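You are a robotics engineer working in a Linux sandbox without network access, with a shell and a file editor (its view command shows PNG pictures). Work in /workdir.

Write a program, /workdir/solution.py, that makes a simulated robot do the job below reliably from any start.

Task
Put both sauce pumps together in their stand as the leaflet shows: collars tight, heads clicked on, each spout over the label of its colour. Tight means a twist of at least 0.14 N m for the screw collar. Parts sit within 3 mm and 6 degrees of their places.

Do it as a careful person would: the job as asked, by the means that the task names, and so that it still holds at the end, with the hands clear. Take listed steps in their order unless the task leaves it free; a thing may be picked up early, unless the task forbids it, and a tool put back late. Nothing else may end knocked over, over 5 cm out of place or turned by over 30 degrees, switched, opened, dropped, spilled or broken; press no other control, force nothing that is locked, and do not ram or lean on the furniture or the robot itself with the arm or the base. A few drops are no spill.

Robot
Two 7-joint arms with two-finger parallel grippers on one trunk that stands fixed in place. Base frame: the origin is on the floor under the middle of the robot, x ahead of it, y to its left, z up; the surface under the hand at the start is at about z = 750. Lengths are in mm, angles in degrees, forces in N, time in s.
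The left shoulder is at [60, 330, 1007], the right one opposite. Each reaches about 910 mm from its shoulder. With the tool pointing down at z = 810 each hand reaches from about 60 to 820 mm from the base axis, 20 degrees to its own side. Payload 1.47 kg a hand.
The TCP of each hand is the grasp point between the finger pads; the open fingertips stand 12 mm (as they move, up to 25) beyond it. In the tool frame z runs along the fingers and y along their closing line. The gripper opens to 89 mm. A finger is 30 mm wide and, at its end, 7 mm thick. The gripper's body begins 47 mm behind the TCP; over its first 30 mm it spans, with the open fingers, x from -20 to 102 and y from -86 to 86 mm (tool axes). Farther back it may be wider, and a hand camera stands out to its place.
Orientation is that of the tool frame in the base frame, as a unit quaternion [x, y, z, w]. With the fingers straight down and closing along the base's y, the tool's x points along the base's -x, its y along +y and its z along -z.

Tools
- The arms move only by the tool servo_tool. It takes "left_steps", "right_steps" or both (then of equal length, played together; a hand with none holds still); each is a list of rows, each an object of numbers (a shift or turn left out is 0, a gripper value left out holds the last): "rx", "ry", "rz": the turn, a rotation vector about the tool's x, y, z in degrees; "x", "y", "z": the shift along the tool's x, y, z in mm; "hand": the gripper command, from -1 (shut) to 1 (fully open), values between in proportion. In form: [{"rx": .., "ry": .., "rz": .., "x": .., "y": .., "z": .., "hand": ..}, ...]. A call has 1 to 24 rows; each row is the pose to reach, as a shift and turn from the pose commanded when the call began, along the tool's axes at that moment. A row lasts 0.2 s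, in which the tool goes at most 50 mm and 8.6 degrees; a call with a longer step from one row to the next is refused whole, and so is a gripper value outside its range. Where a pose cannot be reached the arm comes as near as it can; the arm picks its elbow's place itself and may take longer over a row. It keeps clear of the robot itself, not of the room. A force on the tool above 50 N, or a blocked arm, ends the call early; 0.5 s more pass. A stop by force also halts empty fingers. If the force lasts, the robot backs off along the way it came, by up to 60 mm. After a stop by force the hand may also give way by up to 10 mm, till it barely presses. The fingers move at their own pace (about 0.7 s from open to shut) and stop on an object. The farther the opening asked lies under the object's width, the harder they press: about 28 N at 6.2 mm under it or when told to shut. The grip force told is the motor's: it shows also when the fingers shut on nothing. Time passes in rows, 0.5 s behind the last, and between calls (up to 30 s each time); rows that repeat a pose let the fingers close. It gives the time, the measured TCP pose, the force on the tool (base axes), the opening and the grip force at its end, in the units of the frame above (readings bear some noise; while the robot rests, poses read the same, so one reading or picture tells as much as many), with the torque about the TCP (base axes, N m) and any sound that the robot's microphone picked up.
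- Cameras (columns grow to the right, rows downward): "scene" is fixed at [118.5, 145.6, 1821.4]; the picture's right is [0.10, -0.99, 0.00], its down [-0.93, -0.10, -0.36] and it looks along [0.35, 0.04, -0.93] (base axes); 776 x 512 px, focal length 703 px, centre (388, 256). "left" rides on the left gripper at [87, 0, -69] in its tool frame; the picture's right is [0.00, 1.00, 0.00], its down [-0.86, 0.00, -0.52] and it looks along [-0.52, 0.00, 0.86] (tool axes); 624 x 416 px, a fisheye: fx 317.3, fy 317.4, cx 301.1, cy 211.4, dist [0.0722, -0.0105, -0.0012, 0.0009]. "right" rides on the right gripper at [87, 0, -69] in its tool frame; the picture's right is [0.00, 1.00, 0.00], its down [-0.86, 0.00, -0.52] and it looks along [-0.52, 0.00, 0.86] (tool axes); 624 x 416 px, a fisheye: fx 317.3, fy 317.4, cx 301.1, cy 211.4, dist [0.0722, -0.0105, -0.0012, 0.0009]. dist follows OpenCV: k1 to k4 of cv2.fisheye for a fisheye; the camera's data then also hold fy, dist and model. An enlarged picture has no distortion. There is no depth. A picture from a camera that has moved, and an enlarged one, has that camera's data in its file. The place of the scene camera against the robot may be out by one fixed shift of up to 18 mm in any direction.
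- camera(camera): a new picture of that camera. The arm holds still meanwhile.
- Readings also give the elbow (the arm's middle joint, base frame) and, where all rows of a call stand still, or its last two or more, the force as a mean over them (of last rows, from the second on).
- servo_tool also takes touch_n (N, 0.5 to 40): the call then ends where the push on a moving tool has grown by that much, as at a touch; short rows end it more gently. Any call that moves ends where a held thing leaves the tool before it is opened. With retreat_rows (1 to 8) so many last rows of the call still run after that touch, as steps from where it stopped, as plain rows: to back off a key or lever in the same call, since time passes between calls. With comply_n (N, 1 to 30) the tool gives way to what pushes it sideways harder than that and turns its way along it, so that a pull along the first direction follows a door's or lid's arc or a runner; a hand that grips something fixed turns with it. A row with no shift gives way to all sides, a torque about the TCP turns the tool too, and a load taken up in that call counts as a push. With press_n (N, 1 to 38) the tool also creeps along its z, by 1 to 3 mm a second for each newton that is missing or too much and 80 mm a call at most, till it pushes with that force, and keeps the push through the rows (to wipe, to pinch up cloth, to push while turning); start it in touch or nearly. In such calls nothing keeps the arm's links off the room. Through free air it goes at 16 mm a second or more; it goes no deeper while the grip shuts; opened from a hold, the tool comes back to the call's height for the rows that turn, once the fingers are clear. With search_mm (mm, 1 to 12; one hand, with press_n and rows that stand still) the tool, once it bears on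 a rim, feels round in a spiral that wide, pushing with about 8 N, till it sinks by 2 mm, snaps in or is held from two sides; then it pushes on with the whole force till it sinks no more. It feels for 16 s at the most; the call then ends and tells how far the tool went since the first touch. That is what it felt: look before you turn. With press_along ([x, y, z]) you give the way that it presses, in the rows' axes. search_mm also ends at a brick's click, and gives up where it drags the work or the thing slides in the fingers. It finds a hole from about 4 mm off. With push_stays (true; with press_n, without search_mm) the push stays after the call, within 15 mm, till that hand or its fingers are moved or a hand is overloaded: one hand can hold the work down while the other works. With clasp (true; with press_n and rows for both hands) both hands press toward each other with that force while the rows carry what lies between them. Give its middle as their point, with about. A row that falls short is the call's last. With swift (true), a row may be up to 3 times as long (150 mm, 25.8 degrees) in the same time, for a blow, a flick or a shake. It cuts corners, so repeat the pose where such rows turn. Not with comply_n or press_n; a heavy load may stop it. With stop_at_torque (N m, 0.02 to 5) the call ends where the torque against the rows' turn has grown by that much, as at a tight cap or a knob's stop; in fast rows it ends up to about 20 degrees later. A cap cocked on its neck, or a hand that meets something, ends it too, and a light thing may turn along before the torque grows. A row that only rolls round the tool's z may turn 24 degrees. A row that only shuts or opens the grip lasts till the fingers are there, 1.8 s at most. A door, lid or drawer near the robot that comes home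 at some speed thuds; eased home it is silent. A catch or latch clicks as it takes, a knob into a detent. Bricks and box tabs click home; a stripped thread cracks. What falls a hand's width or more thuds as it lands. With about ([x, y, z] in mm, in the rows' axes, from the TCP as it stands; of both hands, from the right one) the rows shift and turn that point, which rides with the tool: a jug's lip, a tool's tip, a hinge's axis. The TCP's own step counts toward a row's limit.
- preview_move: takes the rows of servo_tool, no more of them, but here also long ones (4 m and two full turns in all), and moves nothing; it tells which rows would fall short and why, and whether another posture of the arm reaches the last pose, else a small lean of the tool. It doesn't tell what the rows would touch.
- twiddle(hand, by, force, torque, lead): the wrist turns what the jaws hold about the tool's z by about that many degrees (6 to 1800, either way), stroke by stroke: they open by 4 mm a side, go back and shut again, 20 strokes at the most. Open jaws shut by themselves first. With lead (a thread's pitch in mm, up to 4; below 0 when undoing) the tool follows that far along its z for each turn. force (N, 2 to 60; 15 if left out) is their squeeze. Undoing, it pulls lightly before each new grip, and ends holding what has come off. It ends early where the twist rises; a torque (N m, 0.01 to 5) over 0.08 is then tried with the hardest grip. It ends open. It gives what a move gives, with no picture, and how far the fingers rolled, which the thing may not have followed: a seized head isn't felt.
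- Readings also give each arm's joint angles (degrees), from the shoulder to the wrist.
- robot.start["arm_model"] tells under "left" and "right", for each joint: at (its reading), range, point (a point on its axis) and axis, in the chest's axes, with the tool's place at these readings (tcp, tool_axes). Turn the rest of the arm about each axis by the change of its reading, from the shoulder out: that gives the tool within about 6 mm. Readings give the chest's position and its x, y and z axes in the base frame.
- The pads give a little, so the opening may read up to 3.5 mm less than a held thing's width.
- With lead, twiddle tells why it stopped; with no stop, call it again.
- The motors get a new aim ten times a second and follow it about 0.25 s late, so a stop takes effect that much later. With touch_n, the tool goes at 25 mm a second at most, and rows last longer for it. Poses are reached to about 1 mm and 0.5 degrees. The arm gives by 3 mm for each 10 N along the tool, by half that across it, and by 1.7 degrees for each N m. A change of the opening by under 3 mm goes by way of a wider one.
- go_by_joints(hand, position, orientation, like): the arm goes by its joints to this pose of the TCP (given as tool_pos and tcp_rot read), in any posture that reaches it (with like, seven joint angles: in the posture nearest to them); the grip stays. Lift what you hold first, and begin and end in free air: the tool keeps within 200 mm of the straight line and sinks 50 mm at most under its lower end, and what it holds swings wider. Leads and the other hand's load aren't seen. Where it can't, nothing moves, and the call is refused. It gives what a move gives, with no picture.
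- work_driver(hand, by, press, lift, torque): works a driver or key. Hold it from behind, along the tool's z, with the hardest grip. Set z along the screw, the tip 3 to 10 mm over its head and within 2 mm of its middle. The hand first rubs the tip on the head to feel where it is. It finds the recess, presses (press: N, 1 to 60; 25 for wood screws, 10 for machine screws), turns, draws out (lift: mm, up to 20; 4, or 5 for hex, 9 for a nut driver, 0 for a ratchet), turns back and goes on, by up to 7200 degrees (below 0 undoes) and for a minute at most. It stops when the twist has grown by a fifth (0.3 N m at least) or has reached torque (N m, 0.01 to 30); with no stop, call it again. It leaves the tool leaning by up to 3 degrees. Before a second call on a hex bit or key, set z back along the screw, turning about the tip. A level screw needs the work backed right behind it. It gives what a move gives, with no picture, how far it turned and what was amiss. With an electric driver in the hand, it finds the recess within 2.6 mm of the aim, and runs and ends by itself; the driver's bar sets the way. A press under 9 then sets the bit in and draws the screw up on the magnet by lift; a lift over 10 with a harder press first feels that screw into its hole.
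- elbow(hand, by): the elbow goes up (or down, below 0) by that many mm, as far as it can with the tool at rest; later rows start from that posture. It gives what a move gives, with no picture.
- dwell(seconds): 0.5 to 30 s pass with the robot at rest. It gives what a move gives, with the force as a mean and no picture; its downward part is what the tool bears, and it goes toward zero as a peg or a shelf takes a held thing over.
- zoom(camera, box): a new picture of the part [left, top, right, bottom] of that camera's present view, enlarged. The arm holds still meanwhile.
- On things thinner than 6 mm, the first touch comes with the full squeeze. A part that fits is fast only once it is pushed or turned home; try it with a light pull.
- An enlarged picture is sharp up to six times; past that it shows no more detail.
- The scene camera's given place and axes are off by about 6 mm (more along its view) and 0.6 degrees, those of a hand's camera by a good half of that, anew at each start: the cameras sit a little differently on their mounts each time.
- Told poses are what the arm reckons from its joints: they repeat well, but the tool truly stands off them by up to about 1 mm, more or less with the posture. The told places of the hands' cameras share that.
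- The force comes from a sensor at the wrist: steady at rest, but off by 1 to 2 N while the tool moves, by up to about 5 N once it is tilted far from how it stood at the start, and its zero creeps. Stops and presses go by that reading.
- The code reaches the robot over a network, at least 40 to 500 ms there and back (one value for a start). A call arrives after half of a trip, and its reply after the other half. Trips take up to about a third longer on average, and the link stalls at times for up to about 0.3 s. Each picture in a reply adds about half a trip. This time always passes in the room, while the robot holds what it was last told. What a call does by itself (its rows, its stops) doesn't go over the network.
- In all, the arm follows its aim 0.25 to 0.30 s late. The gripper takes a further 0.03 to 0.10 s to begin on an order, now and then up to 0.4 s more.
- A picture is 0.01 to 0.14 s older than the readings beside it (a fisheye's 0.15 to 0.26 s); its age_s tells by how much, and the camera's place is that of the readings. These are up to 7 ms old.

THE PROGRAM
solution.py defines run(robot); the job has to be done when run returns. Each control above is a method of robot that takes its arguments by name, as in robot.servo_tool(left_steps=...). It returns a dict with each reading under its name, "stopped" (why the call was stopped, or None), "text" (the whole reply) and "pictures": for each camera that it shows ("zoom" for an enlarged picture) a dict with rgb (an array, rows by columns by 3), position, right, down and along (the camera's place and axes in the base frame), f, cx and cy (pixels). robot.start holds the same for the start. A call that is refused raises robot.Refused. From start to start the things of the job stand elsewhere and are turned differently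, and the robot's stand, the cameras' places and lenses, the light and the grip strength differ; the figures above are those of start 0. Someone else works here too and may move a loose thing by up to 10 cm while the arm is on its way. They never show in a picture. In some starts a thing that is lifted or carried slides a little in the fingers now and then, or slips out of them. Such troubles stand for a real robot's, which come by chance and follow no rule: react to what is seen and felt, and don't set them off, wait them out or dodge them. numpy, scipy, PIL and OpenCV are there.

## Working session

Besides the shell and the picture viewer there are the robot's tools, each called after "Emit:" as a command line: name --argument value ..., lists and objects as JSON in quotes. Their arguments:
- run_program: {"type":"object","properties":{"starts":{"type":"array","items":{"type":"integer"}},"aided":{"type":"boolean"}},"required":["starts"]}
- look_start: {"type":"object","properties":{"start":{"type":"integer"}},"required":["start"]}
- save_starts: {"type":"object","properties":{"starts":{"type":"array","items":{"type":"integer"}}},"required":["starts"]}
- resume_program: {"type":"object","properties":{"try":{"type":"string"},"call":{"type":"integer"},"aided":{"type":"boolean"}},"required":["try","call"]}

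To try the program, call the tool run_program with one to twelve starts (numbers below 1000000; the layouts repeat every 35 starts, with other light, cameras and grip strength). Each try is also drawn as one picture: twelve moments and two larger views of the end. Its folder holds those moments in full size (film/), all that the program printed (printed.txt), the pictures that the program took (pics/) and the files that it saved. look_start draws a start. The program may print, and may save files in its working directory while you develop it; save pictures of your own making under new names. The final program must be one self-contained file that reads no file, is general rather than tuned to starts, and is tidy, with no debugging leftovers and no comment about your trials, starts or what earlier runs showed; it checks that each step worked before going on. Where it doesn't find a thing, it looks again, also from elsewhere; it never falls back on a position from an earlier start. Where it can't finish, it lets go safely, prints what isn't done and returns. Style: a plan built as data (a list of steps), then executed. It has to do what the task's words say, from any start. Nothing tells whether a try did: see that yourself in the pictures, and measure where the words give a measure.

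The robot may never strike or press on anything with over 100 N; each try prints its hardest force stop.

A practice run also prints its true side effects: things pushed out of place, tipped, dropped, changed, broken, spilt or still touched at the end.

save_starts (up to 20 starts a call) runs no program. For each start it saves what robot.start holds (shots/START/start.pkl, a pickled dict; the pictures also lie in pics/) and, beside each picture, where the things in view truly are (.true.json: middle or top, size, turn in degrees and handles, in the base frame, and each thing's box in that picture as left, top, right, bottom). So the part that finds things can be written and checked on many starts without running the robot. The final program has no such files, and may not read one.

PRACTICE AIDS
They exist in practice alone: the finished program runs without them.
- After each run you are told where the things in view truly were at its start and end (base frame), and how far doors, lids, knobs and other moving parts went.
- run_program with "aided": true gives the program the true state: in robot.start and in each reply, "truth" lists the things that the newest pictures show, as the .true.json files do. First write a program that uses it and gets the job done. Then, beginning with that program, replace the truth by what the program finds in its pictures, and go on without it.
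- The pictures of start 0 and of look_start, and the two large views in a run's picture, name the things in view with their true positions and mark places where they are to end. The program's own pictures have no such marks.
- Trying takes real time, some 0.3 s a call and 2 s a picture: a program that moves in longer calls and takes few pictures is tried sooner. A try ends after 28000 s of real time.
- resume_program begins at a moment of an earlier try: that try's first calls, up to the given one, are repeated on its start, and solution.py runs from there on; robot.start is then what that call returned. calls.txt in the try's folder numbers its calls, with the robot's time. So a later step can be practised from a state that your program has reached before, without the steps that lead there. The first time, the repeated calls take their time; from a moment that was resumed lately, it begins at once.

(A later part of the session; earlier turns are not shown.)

```bash
cd /workdir && cat src/i_scene.py src/j_plan.py
```

```text
# ---------------------------------------------------------------- the parts' places in a pump

@dataclass(frozen=True)
class Seat:
    """Where a part goes: into or onto its guide.  Heights count from the guide's rim."""

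    guide: str
    rim: float  # in the guide's frame
    depth: float  # how far the part's foot goes below the rim
    tips: float  # how low the fingertips may go
    tolerance: tuple = (3, 3, 2.5, 3, 3, 4)  # of the seated part's place and turn
    drop: float = 0.0  # how far above its place the part may be let go
    lean: float = 32.0  # how far the tool may lean
    lever: float = 60.0  # how far from the part's axis the fingers may be
    sight: float = 0.0  # how far off that axis the camera has to be to see the part's foot
    stem: float = 0.0  # the height of a stem that the part has to pass over first


SEATS = {
    "jar": Seat("stand", 48, 40, 2, lever=20, sight=24),
    "lid": Seat("jar", 88, 6, -2),
    "barrel": Seat("lid", 14, 88, 6, sight=20),
    "ball": Seat("barrel", 106, 104, 2.5, drop=110, lean=47),
    "spring": Seat("barrel", 106, 97, 2.5, drop=76, lean=47),
    "plunger": Seat("barrel", 106, 35, 2.5, (5, 5, 4, 9, 9, 90), drop=6, lean=47),
    "collar": Seat("barrel", 106, 4.5, -10, (2, 2, 3, 5, 5, 90), stem=33),
    "head": Seat("plunger", 68, 11.5, -24, (3, 3, 3, 5, 5, 180), lean=9, lever=20),
}
POCKETS = {"red": -46, "green": 46}
SUNK = ("ball", "spring")  # the parts that end out of sight in the barrel


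def kind_for(name, colour):
    return KINDS.get(name) or KINDS[f"{colour} {name}"]


# ---------------------------------------------------------------- what is on the table

def inside(outline, places):
    """How far places lie inside the convex hull of some points (below 0: outside)."""
    sides = spatial.ConvexHull(outline[:, :2]).equations
    return -(places[..., :2] @ sides[:, :2].T + sides[:, 2]).max(axis=-1)


def find_mats(views, area):
    """The corners of the pale blue mats in and round an area of the table."""
    corner, size = area.min(axis=0) - 280, tuple(int(v) + 560 for v in np.ptp(area, axis=0))
    table = cv2.fillConvexPoly(np.zeros(size[::-1], np.uint8), cv2.convexHull(np.int32(area - corner)), 1) > 0
    votes, voters = np.zeros((2, *size[::-1]), np.uint8)
    for lens in {view.lens for view in views}:
        own = [view for view in views if view.lens is lens]
        samples = np.vstack([view.flatten(view.shade, corner, size)[table & (view.flatten(view.clear, corner, size) > 0)][::9]
                             for view in own])
        if len(samples) < 100:
            continue
        marble = np.median(samples[samples[:, 1] <= np.percentile(samples[:, 1], 40)], axis=0)
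        for view in own:
            r, g, b = np.moveaxis(SHADE * (cv2.blur(view.shade, (3, 3)) - np.float32(marble)), 2, 0)
            pale = (g > 0.35) & (np.abs(g - r - 0.075) < 0.055) & (np.abs(b - r - 0.14) < 0.11)
            votes += view.flatten(pale * view.clear, corner, size, MAT)
            voters += view.flatten(view.clear, corner, size, MAT)
    mask = cv2.morphologyEx(np.uint8(votes > 0.45 * voters), cv2.MORPH_OPEN, np.ones((15, 15)))
    patches = cv2.findContours(mask, cv2.RETR_EXTERNAL, cv2.CHAIN_APPROX_SIMPLE)[0]
    boxes = [cv2.minAreaRect(patch) for patch in patches if cv2.contourArea(patch) > 15000]
    return [corner + cv2.boxPoints(box) for box in boxes if 160 < min(box[1]) and max(box[1]) < 330]


def pillars(points):
    """The points, and the space under them down to the mats."""
    drops = points[:, None] - 12.0 * np.arange(20)[:, None] * Z
    return np.unique(np.rint(drops[drops[..., 2] > MAT + 4] / 4), axis=0) * 4


CHEST = lattice(np.arange(60, 161, 20), np.arange(-460, 461, 20), np.arange(810, 1011, 40))


class Scene:
    """The stand with what is fitted in it, the loose parts, the mats and all other things."""

    def __init__(self):
        self.stand, self.pumps, self.loose = None, {"red": {}, "green": {}}, []
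        self.clutter, self.first_clutter, self.mats, self.area = np.zeros((0, 3)), None, [], None

    @property
    def fitted(self):
        return [part for pump in self.pumps.values() for part in pump.values()]

    @property
    def assembly(self):
        return [self.stand] + self.fitted if self.stand else []

    @property
    def parts(self):
        return self.assembly + self.loose

    def others(self, part):
        return [other for other in self.parts if other is not part]

    def missing(self):
        present = [part.kind for part in self.fitted + self.loose + [self.stand] if part]
        return {kind: kind.count - present.count(kind) for kind in KINDS.values() if kind.count > present.count(kind)}

    def obstacles(self, parts):
        return np.vstack([self.clutter, CHEST, *(part.skin for part in parts)])

    def decks(self):
        """The level tops of the stand and of the jars or lids in it, each as its corners and height."""
        tops = [self.stand] + [pump.get("lid") or pump.get("jar") for pump in self.pumps.values()]
        rims = {seat.guide: seat.rim for seat in SEATS.values()}
        return [(part.corners, part.frame[2, 3] + rims[part.kind.name]) for part in tops if part]

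    def ground(self, places, margin=2.0):
        heights = np.full(places.shape[:-1], TABLE)
        for outline, height in [(mat, MAT) for mat in self.mats] + self.decks():
            heights[inside(outline, places) > -margin] = height
        return heights

    def skyline(self, places, reach):
        """The height of the tallest thing within reach of some places."""
        points = np.vstack([self.clutter, *(part.corners for part in self.parts)])
        return points[spatial.KDTree(places[:, :2]).query(points[:, :2])[0] < reach, 2].max(initial=MAT)

    def place_stand(self, frame):
        """Put the stand there, with all that is in it."""
        if angle(frame[:3, 2], Z) < 1.5:
            frame = upright(*frame[:2, 3], TABLE if frame[2, 3] < GROUND else MAT, yaw_of(frame))
        self.stand = self.stand or Part(KINDS["stand"], frame)
        move = frame @ inverse(self.stand.frame)
        for part in self.assembly:
            part.frame = move @ part.frame

    def guides(self, name, colour):
        """The parts that show where a part has to go."""
        names = {"collar": ("barrel", "plunger"), "head": ("collar", "plunger")}.get(name, [SEATS[name].guide])
        return [self.pumps[colour].get(guide, self.stand) for guide in names]

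    def mouth(self, name, colour):
        """The frame on the rim that a part goes into, turned as the part is to be."""
        guide = self.pumps[colour].get(SEATS[name].guide, self.stand)
        mouth = guide.frame @ shift(POCKETS[colour] if guide is self.stand else 0, 0, SEATS[name].rim)
        if name == "head":
            return pose((self.stand.frame @ spin(Z, -90))[:3, :3], mouth[:3, 3])
        return aligned(mouth, self.stand.frame[:3, 2])

    def seat(self, name, colour):
        return self.mouth(name, colour) @ shift(z=-SEATS[name].depth)

    def open_seats(self):
        """A part in the first empty seat of each pump."""
        names = {colour: [name for name in SEATS if name not in pump] for colour, pump in self.pumps.items()}
        return [Part(kind_for(left[0], colour), self.seat(left[0], colour))
                for colour, left in names.items() if left and self.stand]

    def admits(self, part):
        """Whether a part can be where it seems to be: in free room, or in an empty seat."""
        if any(seat.kind is part.kind and seat.overlaps(part) for seat in self.open_seats()):
            return part.possible and not any(map(part.overlaps, self.loose))
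        return part.possible and not part.clashes(self.parts)

    def misfit(self, part, name, colour):
        """How far a part is shifted and turned from a seat."""
        offset = min(inverse(self.seat(name, colour)) @ part.frame @ part.kind.symmetries,
                     key=lambda offset: np.linalg.norm(turn_of(offset)))
        return np.array([*(carry(offset, part.shape.middle[2] * Z) - part.shape.middle[2] * Z), *turn_of(offset)])

    def install(self, part, name, colour):
        """Take a loose part as fitted, at its seat's height."""
        part.frame = moved(part.frame, -self.misfit(part, name, colour)[2] * self.stand.frame[:3, 2])
        self.loose.remove(part)
        self.pumps[colour][name] = part

    def renew_clutter(self, cloud, concerned):
        """Take the points that belong to no part as the other things, in the area concerned."""
        for part in self.parts:
            cloud = cloud[~part.accounts_for(cloud)]
        self.clutter = np.vstack([self.clutter[~concerned(self.clutter)], pillars(cloud[concerned(cloud)])])

    def new_heaps(self, concerned):
        """The room round the largest of the other things that were not there at first."""
        points = self.clutter[concerned(self.clutter) & (inside(self.area, self.clutter) > -120)]
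        points = points[spatial.KDTree(self.first_clutter).query(points)[0] > 14]
        if not len(points):
            return []
        clusters = cluster(points, 14)
        heaps = [points[clusters == k] for k in np.argsort(-np.bincount(clusters))[:3]]
        return [np.vstack([heap - 22, heap + 22]) for heap in heaps if len(heap) > 12]

    def free_spots(self, part):
        """Level places to set a part down, each with the room round it."""
        low, high = self.area.min(axis=0), self.area.max(axis=0)
        spots = lattice(np.arange(low[0], high[0], 15), np.arange(low[1], high[1], 15), [0])
        size = np.linalg.norm(part.shape.corners[:, :2], axis=1).max()
        room = spatial.KDTree(self.obstacles(self.others(part))[:, :2]).query(spots[:, :2])[0] - size
        spots[:, 2] = self.ground(spots, size + 12)
        usable = (inside(self.area, spots) > 0) & (spots[:, 2] == self.ground(spots, -size - 6)) & (room > 10)
        return spots[usable], room[usable]


# ---------------------------------------------------------------- choosing a grasp

THIN = 5  # a grip narrower than this is on a wall, with a finger inside the part
OPENING = 14  # how much wider than a part the fingers stand as they come and go


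def opened(width):
    return round(min(width + OPENING, OPEN_GAP))


class Room:
    """Distances from the space that the gripper sweeps as it comes in along its fingers, and maybe shuts them."""

    LOW, HIGH, CELL = np.array([-90, -120, -170]), np.array([146, 120, 60]), 2.0

    def __init__(self, gap, shutting=False):
        xs, ys, zs = (np.arange(a, b + 1, self.CELL) for a, b in zip(self.LOW, self.HIGH))
        between = Shape().block((-15, 15), (-gap / 2, gap / 2), (-40, finger_tip(gap)), False)
        solids = np.vstack([gripper_shape(gap).solids] + [between.solids] * shutting)
        offsets = np.einsum("skj,nj->nsk", solids, np.column_stack([lattice(xs, ys, [0]), np.ones(len(xs) * len(ys))]))
        slopes = np.where(np.abs(solids[..., 2]) < 1e-6, 1e-6, solids[..., 2])
        last = np.where(slopes > 0, -offsets / slopes, np.inf).min(axis=2)
        first = np.where(slopes < 0, -offsets / slopes, -np.inf).max(axis=2)
        front = np.where(first < last, last, -np.inf).max(axis=1).reshape(len(xs), len(ys), 1)
        self.field = np.minimum(4 * self.CELL * ndimage.distance_transform_edt(zs > front), 255).astype(np.uint8)

    def distances(self, tools, points):
        """From each of the tool's poses to each point."""
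        turns = (tools[:, :3, :3] / self.CELL).astype(np.float32)
        origins = np.einsum("ni,nij->nj", tools[:, :3, 3], turns) + self.LOW / self.CELL - 0.5
        cells = (points.astype(np.float32) @ turns - origins[:, None].astype(np.float32)).astype(np.int32)
        return self.field.ravel()[np.ravel_multi_index(np.moveaxis(cells, -1, 0), self.field.shape, mode="clip")] / np.float32(4)

    def crowding(self, tools, points):
        """A cost that grows as the gripper nears the points."""
        batches = (self.distances(tools[k:k + 100], points) for k in range(0, len(tools), 100))
        return np.concatenate([3 * np.log1p((np.exp(-gaps / 3) + 3 * (gaps == 0)).sum(axis=1)) for gaps in batches])


room_for = functools.lru_cache(maxsize=16)(Room)


@functools.lru_cache(maxsize=None)
def grasps_of(kind):
    """The tool's poses in a part's frame that leave the part room, with the widths gripped and costs."""
    found = []
    skin = kind.shape.skin[::1 + len(kind.shape.skin) // 900]
    for hold in kind.holds:
        ways = np.array([hold.frame @ tool_pose((0, 0, 0), side, pitch)
                         for side in hold.sides for pitch in hold.pitches])
        pads = lattice(np.linspace(-15.5, 15.5, 11), (-hold.width / 2 - 1.5, hold.width / 2 + 1.5), finger_tip(hold.width) - np.array([-0.3, 8, 16]))
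        for (rank, depth), aside in itertools.product(enumerate(hold.depths), (0, -6, 6, -11, 11)):
            tools = ways @ shift(aside, 0, depth - finger_tip(hold.width))
            for gap in (opened(hold.width + 4 - OPENING), opened(hold.width)):
                tools = tools[room_for(gap).distances(tools, skin).min(axis=1, initial=9) > 0]
            if hold.width > THIN:
                tools = tools[depth_in(kind.shape.solids, pads @ tools[:, :3, :3].transpose(0, 2, 1) + tools[:, None, :3, 3]).max(axis=1) < 0]
            found += [(tool, hold.width, hold.cost + 0.5 * rank + aside ** 2 / 80) for tool in tools]
    return tuple(map(np.array, zip(*found)))


def fingertips(widths):
    """The corners of the fingertips in the tool's frame, for each width gripped."""
    corners = {width: lattice((-15, 0, 15), (-width / 2 - 14, -width / 2, width / 2, width / 2 + 14), [finger_tip(width)])
               for width in set(widths)}
    return np.array([corners[width] for width in widths])


def squared(part):
    """The part's frame, turned about a round part's axis so that its y is level."""
    if not part.kind.round or abs(part.frame[2, 2]) > 0.995:
        return part.frame
    return part.frame @ spin(Z, math.degrees(math.atan2(part.frame[2, 1], part.frame[2, 0])))


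@dataclass
class Goal:
    """Where a part may be taken, and on what terms."""

    frames: np.ndarray
    costs: np.ndarray
    floors: np.ndarray  # the least heights of the fingertips
    obstacles: np.ndarray
    lean: float
    drop: float = 0.0
    lever: float = np.inf
    sight: float = 0.0
    lift: float = 25.0  # the length of the straight way down


@dataclass
class Move:
    cost: float
    hand: Hand
    part: Part
    tool: np.ndarray  # where the part is gripped
    width: float
    target: np.ndarray  # where the part is to go


STEEPEST = 58.0
HOVER = 115.0


def posture_costs(hand, tools, lean, lift=26.0):
    """A first, cheap rating of the tool's poses, from which it has to rise straight up by `lift`."""
    tilt = np.degrees(np.arccos(np.clip(-tools[..., 2, 2], -1, 1)))
    stretch = hand.stretch(tools)
    utmost = np.maximum(stretch, hand.stretch(tools, lift))
    outward = unit((tools[..., :3, 3] - hand.chain.shoulder) * (1, 1, 0))
    facing = np.sum(outward * tools[..., :3, 0], axis=-1)
    costs = (tilt / 30) ** 2 + np.maximum(0, stretch - 610) / 25 + np.maximum(0, 260 - stretch) / 50 + 0.3 * facing ** 2
    return np.where((tilt <= lean) & (utmost <= REACH), costs + 6 * np.exp(np.minimum(utmost - REACH, 0) / 4), np.inf)


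def access_costs(scene, hand, tools, widths, obstacles, back):
    """The cost of reaching poses among the obstacles, coming from `back` behind them."""
    joints, reached = hand.chain.solve(tools)
    reached &= hand.chain.solve(tools @ shift(z=-back), joints, rounds=10)[1]
    costs = np.where(reached, np.maximum(0, np.abs(joints[:, 6]) - 140) / 20, np.inf)
    links = hand.chain.forward(joints)[1][:, 3:6]
    arm = np.linspace(links[:, 0], links[:, 2], 5)[2:]
    costs += np.maximum(0, 90 - spatial.KDTree(obstacles).query(arm)[0].min(axis=0)) / 3
    near = obstacles[spatial.KDTree(tools[:, :3, 3]).query(obstacles, distance_upper_bound=240)[0] < 240]
    for width in set(widths[reached]):
        these, gap = reached & (widths == width), opened(width)
        costs[these] += room_for(gap, True).crowding(tools[these], near)
        corners = gripper_shape(gap).corners
        corners = corners[corners[:, 2] < -20] @ tools[these, :3, :3].transpose(0, 2, 1) + tools[these, None, :3, 3]
        costs[these] += np.where((corners[..., 2] - scene.ground(corners)).min(axis=1) < 5, np.inf, 0)
    return costs


def choose(scene, hands, part, goal, failed=()):
    """The best way to take a part to a goal, or None; grasps like those that have failed rate worse."""
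    grasps, widths, grasp_costs = grasps_of(part.kind)
    picks = squared(part) @ grasps
    tips = fingertips(widths)
    soles = tips @ picks[:, :3, :3].transpose(0, 2, 1) + picks[:, None, :3, 3]
    lift = (soles[..., 2] - scene.ground(soles)).min(axis=1)
    grasp_costs = np.where(lift > 0.3, grasp_costs + np.maximum(0, 2 - lift), np.inf) + (picks[:, 2, 1] / 0.25) ** 2
    for tool in failed:
        alike = np.linalg.norm(picks[:, :3, 3] - tool[:3, 3], axis=1) < 15
        grasp_costs = grasp_costs + 4 * alike * (np.einsum("nij,ij->n", picks[:, :3, :3], tool[:3, :3]) > 2.7)
    obstacles, best = scene.obstacles(scene.others(part)), None
    for hand in hands:
        first = grasp_costs + posture_costs(hand, picks, STEEPEST)
        usable = np.flatnonzero(np.isfinite(first))
        bounds = first[usable] + best_deliveries(hand, goal, grasps[usable], tips[usable])
        order = np.argsort(bounds)[:np.isfinite(bounds).sum()]
        for start in range(0, len(order), 160):
            batch = order[start:start + 160]
            if best and (bounds[batch[0]] > best.cost - 0.5 or start > 800):
                break
            numbers = usable[batch]
            access = access_costs(scene, hand, picks[numbers], widths[numbers], obstacles, HOVER)
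            keep = np.argsort(access + bounds[batch])[:20]
            numbers, taken = numbers[keep], first[numbers[keep]] + access[keep]
            tools, costs = deliveries(hand, goal, grasps[numbers], tips[numbers])
            costs += taken[:, None]
            pairs = np.array([(i, j) for i, row in enumerate(costs) for j in np.argsort(row)[:24] if np.isfinite(row[j])])
            if len(pairs):
                i, j = pairs.T
                totals = costs[i, j] + access_costs(scene, hand, tools[i, j], widths[numbers[i]], goal.obstacles, 40)
                k = totals.argmin()
                if totals[k] < (best.cost if best else np.inf):
                    best = Move(totals[k], hand, part, picks[numbers[i[k]]], widths[numbers[i[k]]], goal.frames[j[k]])
    return best


def deliveries(hand, goal, grasps, tips):
    """The tool's pose and its cheap rating for each grasp at each of the goal's frames."""
    tools = goal.frames[None] @ grasps[:, None]
    lowest = (tools[..., 2, :3] @ tips.transpose(0, 2, 1)).min(axis=2) + tools[..., 2, 3]
    rise = np.maximum(0, goal.floors - lowest)
    tools[..., 2, 3] += rise
    lever = np.linalg.norm(np.einsum("nij,nj->ni", grasps[:, :2, :3], tips.mean(axis=1)) + grasps[:, :2, 3], axis=1)
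    allowed = (rise <= goal.drop + 0.3) & (lever[:, None] <= goal.lever)
    blind = np.maximum(0, goal.sight - np.degrees(np.arccos(unit((grasps @ MOUNT)[:, :3, 3])[:, 2:]))) / 4
    costs = goal.costs + rise / 30 + blind + posture_costs(hand, tools, goal.lean, np.maximum(0, goal.lift - rise))
    return tools, np.where(allowed, costs, np.inf)


def best_deliveries(hand, goal, grasps, tips):
    return np.concatenate([deliveries(hand, goal, grasps[k:k + 200], tips[k:k + 200])[1].min(axis=1, initial=np.inf)
                           for k in range(0, len(grasps) + 1, 200)])


# ---------------------------------------------------------------- the way to a seat

REGRASP = 3.0  # the cost of setting a part down and taking it again


def seat_goal(scene, part, name, colour):
    seat, mouth = SEATS[name], scene.mouth(name, colour)
    frames = scene.seat(name, colour) @ part.kind.symmetries
    own = [scene.stand, *scene.pumps[colour].values()]
    skin = np.vstack([other.skin for other in own])
    obstacles = scene.obstacles([other for other in scene.others(part) if other not in own])
    obstacles = np.vstack([obstacles, skin[np.linalg.norm(skin[:, :2] - mouth[:2, 3], axis=1) > 58]])
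    floors = np.full(len(frames), mouth[2, 3] + seat.tips)
    return Goal(frames, np.zeros(len(frames)), floors, obstacles, seat.lean, seat.drop, seat.lever, seat.sight,
                seat.depth + seat.stem + 5)


def roomy_spots(scene, hands, part, onward):
    """A few free places to set a part down, with their costs."""
    spots, room = scene.free_spots(part)
    costs = REGRASP + 60 / room + np.linalg.norm(spots - part.middle, axis=1) / 600
    handy = np.min([np.abs(np.linalg.norm((spots - hand.chain.shoulder)[:, :2], axis=1) - 500).clip(150) / 15
                    + onward[hand].min() for hand in hands], axis=0)
    chosen = []
    for k in np.argsort(costs + handy):
        if len(chosen) < 8 and all(np.linalg.norm(spots[k] - spots[other]) > 70 for other in chosen):
            chosen.append(k)
    return spots[chosen], costs[chosen]


def resting_goal(scene, hands, part, rests, onward):
    """Free places to set a part down, rated by the way on from there; `onward` rates each hand's grasps."""
    grasps, widths, grasp_costs = grasps_of(part.kind)
    spots, costs = roomy_spots(scene, hands, part, onward)
    places = np.array([upright(*spot, yaw) for spot in spots for yaw in range(0, 360, 30)]).reshape(-1, 4, 4)
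    obstacles, frames, ratings = scene.obstacles(scene.others(part)), [], []
    for rest in rests:
        way = part.kind.resting(rest)
        picks, tipping = part.kind.settled(way) @ grasps, angle(part.kind.settled(way)[2, :3], way[2, :3])
        soles = np.einsum("nj,nkj->nk", picks[:, 2, :3], fingertips(widths)).min(axis=1) + picks[:, 2, 3]
        apt = np.flatnonzero((picks[:, 2, 2] < -0.5) & (np.abs(picks[:, 2, 1]) < 0.2) & (soles > 0.3))
        rating = np.full(len(places), np.inf)
        for hand in hands if len(apt) else ():
            tools = places[:, None] @ picks[apt]
            rough = posture_costs(hand, tools, STEEPEST) + (onward[hand] + grasp_costs)[apt]
            i, j = np.repeat(np.arange(len(places)), 3), np.resize(np.argsort(rough, axis=1)[:, :3], 3 * len(places))
            i, j = i[np.isfinite(rough[i, j])], j[np.isfinite(rough[i, j])]
            if len(i):
                access = access_costs(scene, hand, tools[i, j], widths[apt[j]], obstacles, HOVER)
                np.minimum.at(rating, i, rough[i, j] + access)
        rolls = turns(Z, *np.arange(0, 360, max(part.kind.period, 90))) if rest[2, 2] < 0.999 else LEVEL
        for roll, flip in itertools.product(rolls, LEVEL + part.kind.flips[:1]):
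            frames.append(places @ way @ roll @ flip)
            ratings.append(np.repeat(costs, 12) + tipping / 8 + rating)
    frames = np.concatenate(frames)
    return Goal(frames, np.concatenate(ratings), scene.ground(frames[:, :3, 3]) + 1, obstacles, STEEPEST)


def next_move(scene, hands, part, name, colour, failed):
    """The best move toward the part's seat, and whether it ends there."""
    grasps, widths, _ = grasps_of(part.kind)
    goal = seat_goal(scene, part, name, colour)
    direct = best = choose(scene, hands, part, goal, failed)
    if direct and direct.cost < 2 * REGRASP:
        return direct, True
    onward = {hand: best_deliveries(hand, goal, grasps, fingertips(widths)) for hand in hands}
    lean = np.degrees(np.arccos(np.clip(-grasps[:, 2, 2], -1, 1)))
    detour = np.where(lean <= STEEPEST, 2 * REGRASP + (lean / 30) ** 2, np.inf)
    roundabout = {hand: np.minimum(onward[hand], detour) for hand in hands}
    for rests, costs in ((LEVEL, onward), (part.kind.tipped + part.kind.halfway, roundabout)):
        if rests and (not best or best.cost > 2 * REGRASP):
            move = choose(scene, hands, part, resting_goal(scene, hands, part, rests, costs), failed)
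            best = move if move and (not best or move.cost < best.cost) else best
    if not best:
        as_it_lies = [bend(squared(part)[2, :3], Z)]
        goal = resting_goal(scene, hands, part, as_it_lies, {hand: np.zeros(len(grasps)) for hand in hands})
        best = choose(scene, hands, part, goal, failed)
    return best, best is direct
```

```bash
cd /workdir && cat lg.sh exp/devlog.py exp/drops.py; for s in 96 101 88 80; do echo "== $s"; grep -n -i "slip\|While\|thud" runs/022_start$s/log.txt | cut -c1-220 | head -40; done
```

```text
#!/bin/bash
# lg.sh run from-pattern nlines
sed -e 's/ (left hand): the force on the tool changed by as much as was asked.*/ TOUCH/; s/ (right hand): the force on the tool changed by as much as was asked.*/ TOUCH/; s/servo_tool //; s/truetilt/tt/' runs/$1/log.txt | grep -v '\] gap [0-9.]* \[\]$' | grep -m1 -A${3:-40} -- "$2" | cut -c1-200 | tr -s ' '
# ======================= development logging (not part of the final program)
import pickle, time, traceback
np.set_printoptions(precision=1, suppress=True, linewidth=220)
LOG=open('log.txt','w'); REC=dict(views=[],fits=[],scenes=[],states=[],truth=[]); ST=dict(clock=0,calls=0,depth=0,truth=[])
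NAMES={'pump stand':'stand','sauce jar':'jar','jar lid':'lid','pump barrel':'barrel','valve ball':'ball','pump spring':'spring','pump plunger':'plunger','screw collar':'collar','red pump head':'red head','green pump head':'green head'}
def log(*a): print(f"{ST['clock']:6.0f} #{ST['calls']:<4d}"+'  '*ST['depth'],*a,file=LOG,flush=True)
class Spy:
    def __init__(s,r): s._r=r; s.start=r.start; s.Refused=r.Refused
    def __getattr__(s,name):
        def call(**k):
            try: rep=getattr(s._r,name)(**k)
            except s.Refused as e:
                ST['calls']+=1; log('REFUSED',name,str(e)[:200]); raise
            ST['calls']+=1; ST['clock']=rep.get('clock',ST['clock'])
            if rep.get('truth') and name in('zoom','camera'): ST['truth']=rep['truth']
            extra=[l.replace("(left hand)","").replace("(right hand)","").replace("the force on the tool changed by as much as was asked","TOUCH").split("; the commanded pose")[0][:110] for l in rep['text'].split('\n') if l and not l.startswith(('left_','right_','chest','left joints','right joints','clock','pictures','truth'))]
            if name not in('zoom','dwell') and (extra or 'touch_n' in k):
                side=k.get('hand') or ('left' if 'left_steps' in k else 'right')
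                log('.',name,np.array(rep[side+'_tool_pos']),'F',np.array(rep[side+'_contact_force']),'gap',rep[side+'_finger_gap'],extra)
            return rep
        return call
def pack(p): return (p.kind.name,p.frame.copy(),p.belief)
def pack_scene(S): return dict(parts=[pack(p) for p in S.parts],stand=S.stand and pack(S.stand),loose=[pack(p) for p in S.loose],pumps={c:{n:pack(p) for n,p in d.items()} for c,d in S.pumps.items()},clutter=S.clutter.astype('f4'),mats=S.mats,area=S.area)
def vs_truth(p):
    c=[t for t in ST['truth'] if NAMES.get(t['name'])==p.kind.name]
    if not c: return ''
    t=min(c,key=lambda t:np.linalg.norm(p.middle-t['centre']))
    return f"err {p.middle-t['centre']} truetilt {t['tilt']}"
def hook(cls,name,before=None,after=None):
    f=getattr(cls,name)
    def g(*a,**k):
        if before:
            m=before(*a,**k)
            if m is not None: log(name,m)
        ST['depth']+=bool(before)
        try: r=f(*a,**k)
        finally: ST['depth']-=bool(before)
        if after: after(r,*a,**k)
        return r
    setattr(cls,name,g)
def _zoom(v,h,*a):
    v.index=len(REC['views']); REC['views'].append(dict(side=h.side,told=v.told,matrix=v.matrix,tool=v.tool,gap=v.gap,call=ST['calls'],load=h.load and pack(h.load),truth=ST['truth'],wide=a[1]==0.8))
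hook(Hand,'zoom',after=_zoom)
def _refit(r,w,part,views,slack,anchor=None,blockers=None):
    d=part.kind.displacement(part.frame,r.frame)
    REC['fits'].append(dict(guess=pack(part),result=pack(r),views=[v.index for v in views],slack=slack,anchor=anchor,held=blockers==(),blockers=[pack(p) for p in (w.scene.others(part) if blockers is None else blockers)],behind=[len(v.own_solids)>11 for v in views]))
    log(f"fit{len(REC['fits'])-1} v{views[-1].index} {'held ' if blockers==() else ''}{part.kind.name} b={r.belief:.2f} d={r.middle-part.middle} r={turn_of(d)} tilt {r.tilt:.1f}",vs_truth(r))
hook(Worker,'refit',after=_refit)
def _took(r,w,views,*a,**k):
    S=w.scene; REC['scenes'].append(dict(pack_scene(S),views=[v.index for v in views]))
    log(f"scene{len(REC['scenes'])-1} {len(views)} views:",' '.join(f"{p.kind.name[:3] if 'head' not in p.kind.name else p.kind.name[0]+'h'}:{p.belief:.1f}"+(f"(t{p.tilt:.0f})" if p.tilt>3 else '') for p in S.loose),'missing',{k.name:n for k,n in S.missing().items()})
hook(Worker,'take_in',after=_took)
_scrutinise=scrutinise
def scrutinise(part,views,blockers):
    r=_scrutinise(part,views,blockers)
    if views:
        REC['fits'].append(dict(guess=pack(part),result=pack(r),views=[v.index for v in views],slack=None,anchor=None,held=False,blockers=[pack(p) for p in blockers],behind=[False]*len(views)))
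        log(f"fit{len(REC['fits'])-1} v{views[-1].index} closer {r.kind.name} b={part.belief:.2f}>{r.belief:.2f} at {r.middle} tilt {r.tilt:.0f}",vs_truth(r))
    return r
hook(Worker,'look_round',before=lambda w,p:p)
hook(Fitter,'pick',before=lambda w,m:f"{m.part.kind.name} {m.part.middle} t{m.part.tilt:.0f} cost {m.cost:.1f} {m.hand.side} tilt {angle(m.tool[:3,2],-Z):.0f} yaw {yaw_of(m.tool):.0f} tip {carry(inverse(squared(m.part))@m.tool,[0,0,finger_tip(m.width)])} w{m.width}",after=lambda r,w,m:log('  gap',m.hand.gap,'sq',m.hand.squeeze))
hook(Fitter,'pinch',after=lambda r,w,h,p,width:ST.update(weigh=True))
def _glided(r,h,*a,**k):
    if ST.pop('weigh',None): log('weigh',h.force-h.tare,f'{np.linalg.norm(h.force-h.tare):.1f}','gap',h.gap)
hook(Hand,'glide',after=_glided)
hook(Fitter,'insert',before=lambda w,h,n,c,t:f"{n} {c} {t[:3,3]}")
hook(Fitter,'set_down',before=lambda w,h,f,**k:f"{f[:3,3]} tilt {angle(f[:3,2],Z):.0f}")
hook(Fitter,'let_go',before=lambda w,h,*a:f"foot {h.held[:3,3]}")
hook(Fitter,'bore_is_blue',before=lambda w,c:c,after=lambda r,w,c:log('blue',r))
hook(Scene,'install',before=lambda S,p,n,c:f"{n} {c} misfit {S.misfit(p,n,c)}")
hook(Fitter,'aim_spout',after=lambda r,w,c:log('spout',c,w.scene.misfit(w.scene.pumps[c]['head'],'head',c),'collar',w.scene.misfit(w.scene.pumps[c]['collar'],'collar',c)))
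_carry_out=carry_out
def carry_out(f,step):
    REC['offsets']={h.side:h.lens.offset for h in f.hands}; REC['gains']={h.side:h.lens.gains for h in f.hands}
    REC['states'].append(dict(call=ST['calls'],step=step.words,scene=pack_scene(f.scene),parked=[h.parked for h in f.hands]))
    log('==',step.words); return _carry_out(f,step)
_print=print
def print(*a,**k):
    if 'file' not in k: log('!!',*a)
    _print(*a,**k)
_run=run
def run(robot):
    t0=time.time()
    try: _run(Spy(robot))
    except BaseException: log(traceback.format_exc()); raise
    finally:
        REC['lens']={s:{k:v for k,v in robot.start['pictures'][s].items()} for s in('left','right')}
        pickle.dump(REC,open('rec.pkl','wb')); _print('sim',ST['clock'],'real',round(time.time()-t0),'cpu',round(time.process_time()),'calls',ST['calls'],'views',len(REC['views']))
# ======================= development: lets go of parts on the way, to practise the recovery
_dice=np.random.default_rng(int(time.time()*1000)%100000); DROP=dict(p=0.2,left=3,rows=None)
def _picked(r,w,m):
    DROP['rows']=int(_dice.integers(1,26)) if DROP['left'] and _dice.uniform()<DROP['p'] else None
hook(Fitter,'pick',after=_picked)
_follow=Hand.follow
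def _dropping(h,path,**o):
    path=list(path)
    if h.load and DROP['rows'] is not None:
        if o: DROP['rows']=None
        elif len(path)<DROP['rows']: DROP['rows']-=len(path)
        else:
            _follow(h,path[:DROP['rows']]); DROP['rows']=None; DROP['left']-=1
            log('FORCED DROP',h.load.kind.name,h.held[:3,3])
            h.robot.servo_tool(**{f'{h.side}_steps':[{'hand':min(1,2*(h.load.width+10)/OPEN_GAP-1)}]}); h.robot.dwell(seconds=1); h.grip(0)
    return _follow(h,path,**o)
Hand.follow=_dropping
== 96
130:   475 #252      . servo_tool [560.3  81.2 899.1] F [ 0.1 -0.3  0. ] gap 28.4 ['heard: thud']
144:   512 #274    . servo_tool [475.8 -34.3 931.6] F [ 0.7  0.7 -0.7] gap 0.0 ['heard: thud', 'stopped in row 7 : the held thing left the tool']
145:   512 #274  !! While trying to fit the ball of the green pump: the ball slipped out of the fingers.
164:   601 #329      . servo_tool [583.6 182.7 899.8] F [ 0.2 -0.3  0. ] gap 28.4 ['heard: thud']
256:   864 #475  !! While trying to fit the collar of the red pump: the collar is not where it was thought to be.
298:  1094 #559  !! While trying to fit the collar of the green pump: the collar slipped out of the fingers.
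339:  1342 #653    . servo_tool [425.1 162.5 966.9] F [ 0.3 -0.1 -0.1] gap 0.0 ['heard: thud, thud, thud, thud', 'stopped in row 3 : the held thing left the tool']
340:  1342 #653  !! While trying to fit the head of the red pump: the red head slipped out of the fingers.
343:  1378 #676  !! While trying to fit the head of the red pump: no red head is in sight that can be taken.
346:  1568 #764  !! While trying to fit the head of the red pump: no red head is in sight that can be taken.
349:  1770 #851  !! While trying to fit the head of the red pump: no red head is in sight that can be taken.
352:  1961 #934  !! While trying to fit the head of the red pump: no red head is in sight that can be taken.
== 101
54:   329 #163  !! While trying to fit the jar of the green pump: the jar lies the other way up.
59:   344 #173  !! While trying to fit the jar of the green pump: the jar is not where it was thought to be.
99:   488 #261  !! While trying to fit the jar of the green pump: the jar slipped out of the fingers.
211:   802 #454      . servo_tool [724.8 185.6 898.3] F [ 0.1  0.2 -0.1] gap 28.2 ['heard: thud']
232:   856 #486      . servo_tool [708.6  87.9 907.5] F [-1.2 -1.1  0.2] gap 28.5 ['heard: thud']
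452:  1680 #856    . servo_tool [636.9 108.9 986.4] F [ 0.1 -0.9 -0.3] gap 0.0 ['heard: thud, thud', 'stopped in row 13 : the held thing left the tool']
453:  1680 #856  !! While trying to fit the head of the green pump: the green head slipped out of the fingers.
455:  1681 #857    . servo_tool [ 636.6  108.8 1004. ] F [-0.1 -0.9 -0.2] gap 0.0 ['heard: thud, thud']
457:  1708 #879  !! While trying to fit the head of the green pump: no green head is in sight that can be taken.
460:  1894 #968  !! While trying to fit the head of the green pump: no green head is in sight that can be taken.
463:  2089 #1057 !! While trying to fit the head of the green pump: no green head is in sight that can be taken.
466:  2273 #1137 !! While trying to fit the head of the green pump: no green head is in sight that can be taken.
== 88
11:   196 #77   !! While trying to fit the jar of the red pump: the jar is not where it was thought to be.
23:   276 #114  !! While trying to fit the jar of the red pump: the jar slipped out of the fingers.
71:   430 #209    . servo_tool [552.8 316.8 944.7] F [-1.6 -1.6  1.1] gap 0.0 ['heard: thud', 'stopped in row 7 : the held thing left the tool']
72:   430 #209  !! While trying to fit the lid of the red pump: the lid slipped out of the fingers.
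116:   596 #302  !! While trying to fit the lid of the green pump: the lid slipped out of the fingers.
193:   819 #433      . servo_tool [469.9 190.3 900. ] F [ 0.2  0.  -0.2] gap 28.0 ['heard: thud']
214:   877 #465      . servo_tool [500.5 284.9 899.3] F [-1.2 -0.6  0.7] gap 28.0 ['heard: thud']
280:  1059 #567  !! While trying to fit the plunger of the green pump: the plunger is not where it was thought to be.
379:  1554 #748  !! While trying to fit the head of the red pump: the fingers did not get round the red head.
== 80
30:   215 #109  !! While trying to fit the jar of the green pump: the fingers did not get round the jar.
180:   623 #372      . servo_tool [731.9 144.3 904.3] F [ 0.1  0.  -0.4] gap 28.3 ['heard: thud']
201:   678 #405      . servo_tool [757.2 232.2 901.8] F [0.  0.5 0. ] gap 28.3 ['heard: thud']
215:   720 #428    . servo_tool [716.9  48.8 978.7] F [-0.2  0.1 -0.4] gap 0.0 ['heard: thud', 'stopped in row 11 : the held thing left the tool']
216:   720 #428  !! While trying to fit the spring of the red pump: the spring slipped out of the fingers.
```

```bash
cd /workdir && sed -n 1,200p src/h_find.py
```

```text
# ---------------------------------------------------------------- the kinds of parts

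def turns(axis, *degrees):
    return [spin(axis, value) for value in degrees]


ALL_ROUND = tuple(range(0, 360, 15))


@dataclass(eq=False)
class Hold:
    """A place to grip: the fingers close across the frame's z axis, at its origin."""

    frame: np.ndarray
    width: float
    depths: tuple  # how far the fingertips may reach past that place, the best first
    sides: tuple = ALL_ROUND  # the directions that the camera's side may face
    cost: float = 0.0
    pitches: tuple = ALL_ROUND  # how far the tool may be swung about the fingers' closing line


@dataclass(eq=False)
class Kind:
    name: str
    shape: Shape
    period: float  # the turn about its axis after which it fits as before
    clear: float  # the score from which a fit is believed
    holds: list
    likely: list  # groups of ways in which it may rest
    unlikely: list
    halfway: list = field(default_factory=list)  # ways to lay it down on the way from upside down to upright
    tipped: list = field(default_factory=list)  # ways to set it down from which it falls upright or halfway
    twins: list = field(default_factory=list)  # moves after which it looks nearly the same
    reversals: list = field(default_factory=list)  # turns about its middle that change nothing for the job
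    waist: float = 0.0  # the height about which it looks nearly the same upside down, if any
    count: int = 2
    weight: float = 0.3  # N

    def flips(self):
        return [shift(*self.shape.middle) @ turn @ shift(*-self.shape.middle) for turn in self.reversals]

    def symmetries(self):
        return np.array([turn @ flip for turn in turns(Z, *np.arange(0, 360, self.period)) for flip in LEVEL + self.flips])

    @property
    def round(self):
        return self.period <= 15

    def displacement(self, old, new):
        """The least move that takes the part from one pose to another."""
        if not self.round:
            return new @ inverse(old)
        return shift(*carry(new, self.shape.middle)) @ bend(old[:3, 2], new[:3, 2]) @ shift(*-carry(old, self.shape.middle))

    def resting(self, turn):
        """Its pose in this turn, with its middle over the origin and its lowest point on it."""
        frame = turn @ shift(*-self.shape.middle)
        return moved(frame, -carry(frame, self.shape.corners)[:, 2].min() * Z)

    def settled(self, frame):
        """The pose that it falls into when it is let go in this one."""
        rests = np.array(LEVEL + self.halfway + OVERTURNED)[:, None] @ self.symmetries
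        ups = rests[..., 2, :3].reshape(-1, 3) @ frame[:3, :3].T
        corners = carry(frame, self.shape.corners)
        pivot = shift(*corners[corners[:, 2].argmin()])
        frame = pivot @ bend(ups[ups[:, 2].argmax()], Z) @ inverse(pivot) @ frame
        return moved(frame, (pivot[2, 3] - carry(frame, self.shape.corners)[:, 2].min()) * Z)

    def tumbled(self):
        """Groups of all the ways in which it may be propped up."""
        if self.round:
            return []
        return [[bend(carry(spin(Y, tilt), Z) @ spin(Z, turn)[:3, :3], Z)
                 for tilt in tilts for turn in np.arange(0, self.period, 360 / round(18 * math.sin(math.radians(tilt))))]
                for tilts in ((20, 40), (60,), (77,), (90,), (103,), (120,), (140, 160))]

    def guesses(self, rests, level):
        """Its poses on a level in these ways of resting, all round."""
        frames = []
        for frame in map(self.resting, rests):
            step = max(3.0, 290 / np.linalg.norm(carry(frame, self.shape.corners)[:, :2], axis=1).max())
            period = self.period if abs(frame[2, 2]) > 0.999 else 360
            frames += [upright(0, 0, level, yaw) @ frame for yaw in np.arange(0, period, step)]
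        return frames


LEVEL, OVERTURNED = [np.eye(4)], turns(X, 180)
LEANING = [turns(Y, 15, 30), turns(Y, 45, 60, 75), turns(Y, 105, 120)]
ACROSS = (90, 270)
SNUG_DEPTH = 18.0  # how far the fingers reach down a part that all but fills their opening
KINDS = {kind.name: kind for kind in (
    Kind("stand", stand_shape(), 180, 0.3, [], [LEVEL], [], twins=turns(Z, 180), count=1),
    Kind("jar", jar_shape(), 180, 0.27,
         [Hold(shift(z=66), 52, (12, 2), ACROSS), Hold(shift(z=22), 52, (12, 2), ACROSS, 0.5),
          *(Hold(shift(0, y, 60), 52, (9,), ACROSS, 0.5) for y in (-32, 32)),
          *(Hold(shift(0, y, 80), 2.5, (5, 2), (0, 180), 3) for y in (-44.75, 44.75)),
          *(Hold(shift(26 * side, 0, 44) @ spin(Y, 90 * side), 88, (SNUG_DEPTH,), ACROSS, 4, (-45, -30, -15, 0, 15, 30, 45))
            for side in (-1, 1))],
         [LEVEL + turns(X, 7) + turns(Y, 11)], [turns(X, 90), turns(Y, 90), OVERTURNED],
         turns(X, 90, -90) + turns(Y, 90, -90), waist=44, weight=0.6),
    Kind("lid", lid_shape(), 180, 0.22,
         [Hold(shift(z=10), 54, (4, 2, 0), ACROSS), *(Hold(shift(0, y, 10), 54, (4, 2), ACROSS, 1.5) for y in (-28, 28)),
          Hold(shift(z=16), 46.6, (1.6,), (0, 180), 3, (0,))],
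         [LEVEL + turns(X, 8) + turns(Y, 13)], [OVERTURNED, turns(X, 20, 35), turns(Y, 25, 40), turns(X, 90)], turns(X, 90, -90),
         turns(X, -35, 35), waist=10, weight=0.6),
    Kind("barrel", barrel_shape(), 90, 0.23,
         [Hold(shift(z=100), 26.8, (5.5, 2)), Hold(shift(z=62), 26.8, (8, 4), cost=0.5), Hold(shift(z=20), 26.8, (8,), cost=1)],
         [LEVEL, turns(Y, 87)], LEANING + [OVERTURNED], turns(Y, 87), twins=turns(Z, -30, 30), weight=1.3),
    Kind("ball", ball_shape(), 15, 0.3, [Hold(shift(z=7), 14, (5, 3))], [LEVEL], [],
         reversals=turns(Y, -45, -30, -15, 15, 30, 45)),
    Kind("spring", spring_shape(), 15, 0.1,
         [*(Hold(shift(z=z), 18.6, (7, 4), cost=cost) for z, cost in ((54, 0), (44, 0.3), (8, 0), (18, 0.3))),
          Hold(shift(z=31) @ spin(Y, 90), 62, (5,), ACROSS, 4, (-30, -15, 0, 15, 30))],
         [turns(Z, 0, 90, 180, 270), turns(Y, 90)], LEANING[:2], turns(Y, 90),
         twins=turns(Z, -120, 120) + [shift(z=-7.3), shift(z=7.3)], reversals=OVERTURNED),
    Kind("plunger", plunger_shape(), 15, 0.3,
         [Hold(shift(z=60), 10, (8, 4)), Hold(shift(z=45), 10, (7, 4, 2), cost=0.3), Hold(shift(z=6), 20.3, (4,), cost=1),
          Hold(shift(z=6), 20.3, (1, 0), (0, 180), 4, (-95, -85, 85, 95))],
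         [LEVEL, turns(Y, 92)], LEANING + [OVERTURNED], turns(Y, 92)),
    Kind("collar", collar_shape(), 15, 0.27,
         [Hold(shift(z=9), 37.2, (5, 2)), Hold(shift(z=4), 37.2, (2,), cost=1, pitches=(-180, -145, -140, 140, 145)),
          Hold(shift(10, 0, 8) @ spin(Y, 90), 16, (6,), ACROSS, 2, (-30, -15, 0, 15, 30))],
         [LEVEL + turns(Y, 17)], [OVERTURNED, turns(Y, 40, 65, 90)], turns(Y, 90), turns(Y, 35), waist=8),
    *(Kind(f"{colour} head", head_shape(colour), 360, 0.25,
           [Hold(shift(z=21), 32.9, (10, 6), (-15, 0, 15, 165, 180, 195), pitches=(-7, 7, *ALL_ROUND)),
            Hold(shift(z=4), 27.8, (5, 3), (0, 90, 180, 270), 1.5),
            Hold(shift(35, 0, 16) @ spin(Y, 90), 8, (4, 2), cost=2)],
           [LEVEL, turns(X, -83, 83)], [OVERTURNED, turns(X, -40, 40)], turns(X, -83, 83), turns(X, -110, -25, -12, 12, 25, 110),
           twins=turns(Z, -10, 10), count=1)
      for colour in ("red", "green")))}


# ---------------------------------------------------------------- finding them

@dataclass(eq=False)
class Part:
    kind: Kind
    frame: np.ndarray
    belief: float = 1.0

    @property
    def shape(self):
        return self.kind.shape

    @property
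    def middle(self):
        return carry(self.frame, self.shape.middle)

    @property
    def skin(self):
        return carry(self.frame, self.shape.skin)

    @property
    def corners(self):
        return carry(self.frame, self.shape.corners)

    @property
    def tilt(self):
        return min(angle((self.frame @ turn)[:3, 2], Z) for turn in LEVEL + self.kind.reversals)

    @property
    def merit(self):
        """The belief, in favour of standing upright."""
        return self.belief * (1.15 if self.tilt < 3 else 1)

    @property
    def possible(self):
        return self.belief >= POSSIBLE and self.corners[:, 2].min() > TABLE - 6

    def accounts_for(self, points):
        """Which points of a cloud lie in it, on it or just over it, as heights are less sure than places."""
        planes = self.shape.hull @ inverse(self.frame)
        own = np.linalg.norm(points - self.middle, axis=1) < self.shape.radius + 24
        outside = points[own] @ planes[:, :3].T + planes[:, 3]
        own[own] = np.any([(outside - rise * planes[:, 2]).max(axis=1) < margin
                           for rise, margin in ((0, 7), (10, 3), (20, 3))], axis=0)
        return own

    def overlaps(self, other):
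        distance = np.linalg.norm(self.middle - other.middle)
        if distance > self.shape.radius + other.shape.radius:
            return False
        small, large = sorted((self.skin, other.skin), key=len)
        return (self.kind is other.kind and distance < 11) or np.mean(spatial.KDTree(large).query(small)[0] < 4) > 0.4

    def clashes(self, others):
        """Whether it takes up the room of other parts."""
        near = [other for other in others if np.linalg.norm(self.middle - other.middle) < self.shape.radius + other.shape.radius]
        solids = np.vstack([self.shape.solids[:0], *(other.shape.solids_at(other.frame) for other in near)])
        return np.mean(depth_in(solids, self.skin[::3]) > 3) > 0.2 or any(map(self.overlaps, near))


@dataclass(eq=False)
class Load(Part):
    """A part in the fingers; its frame is given in the tool's."""
```

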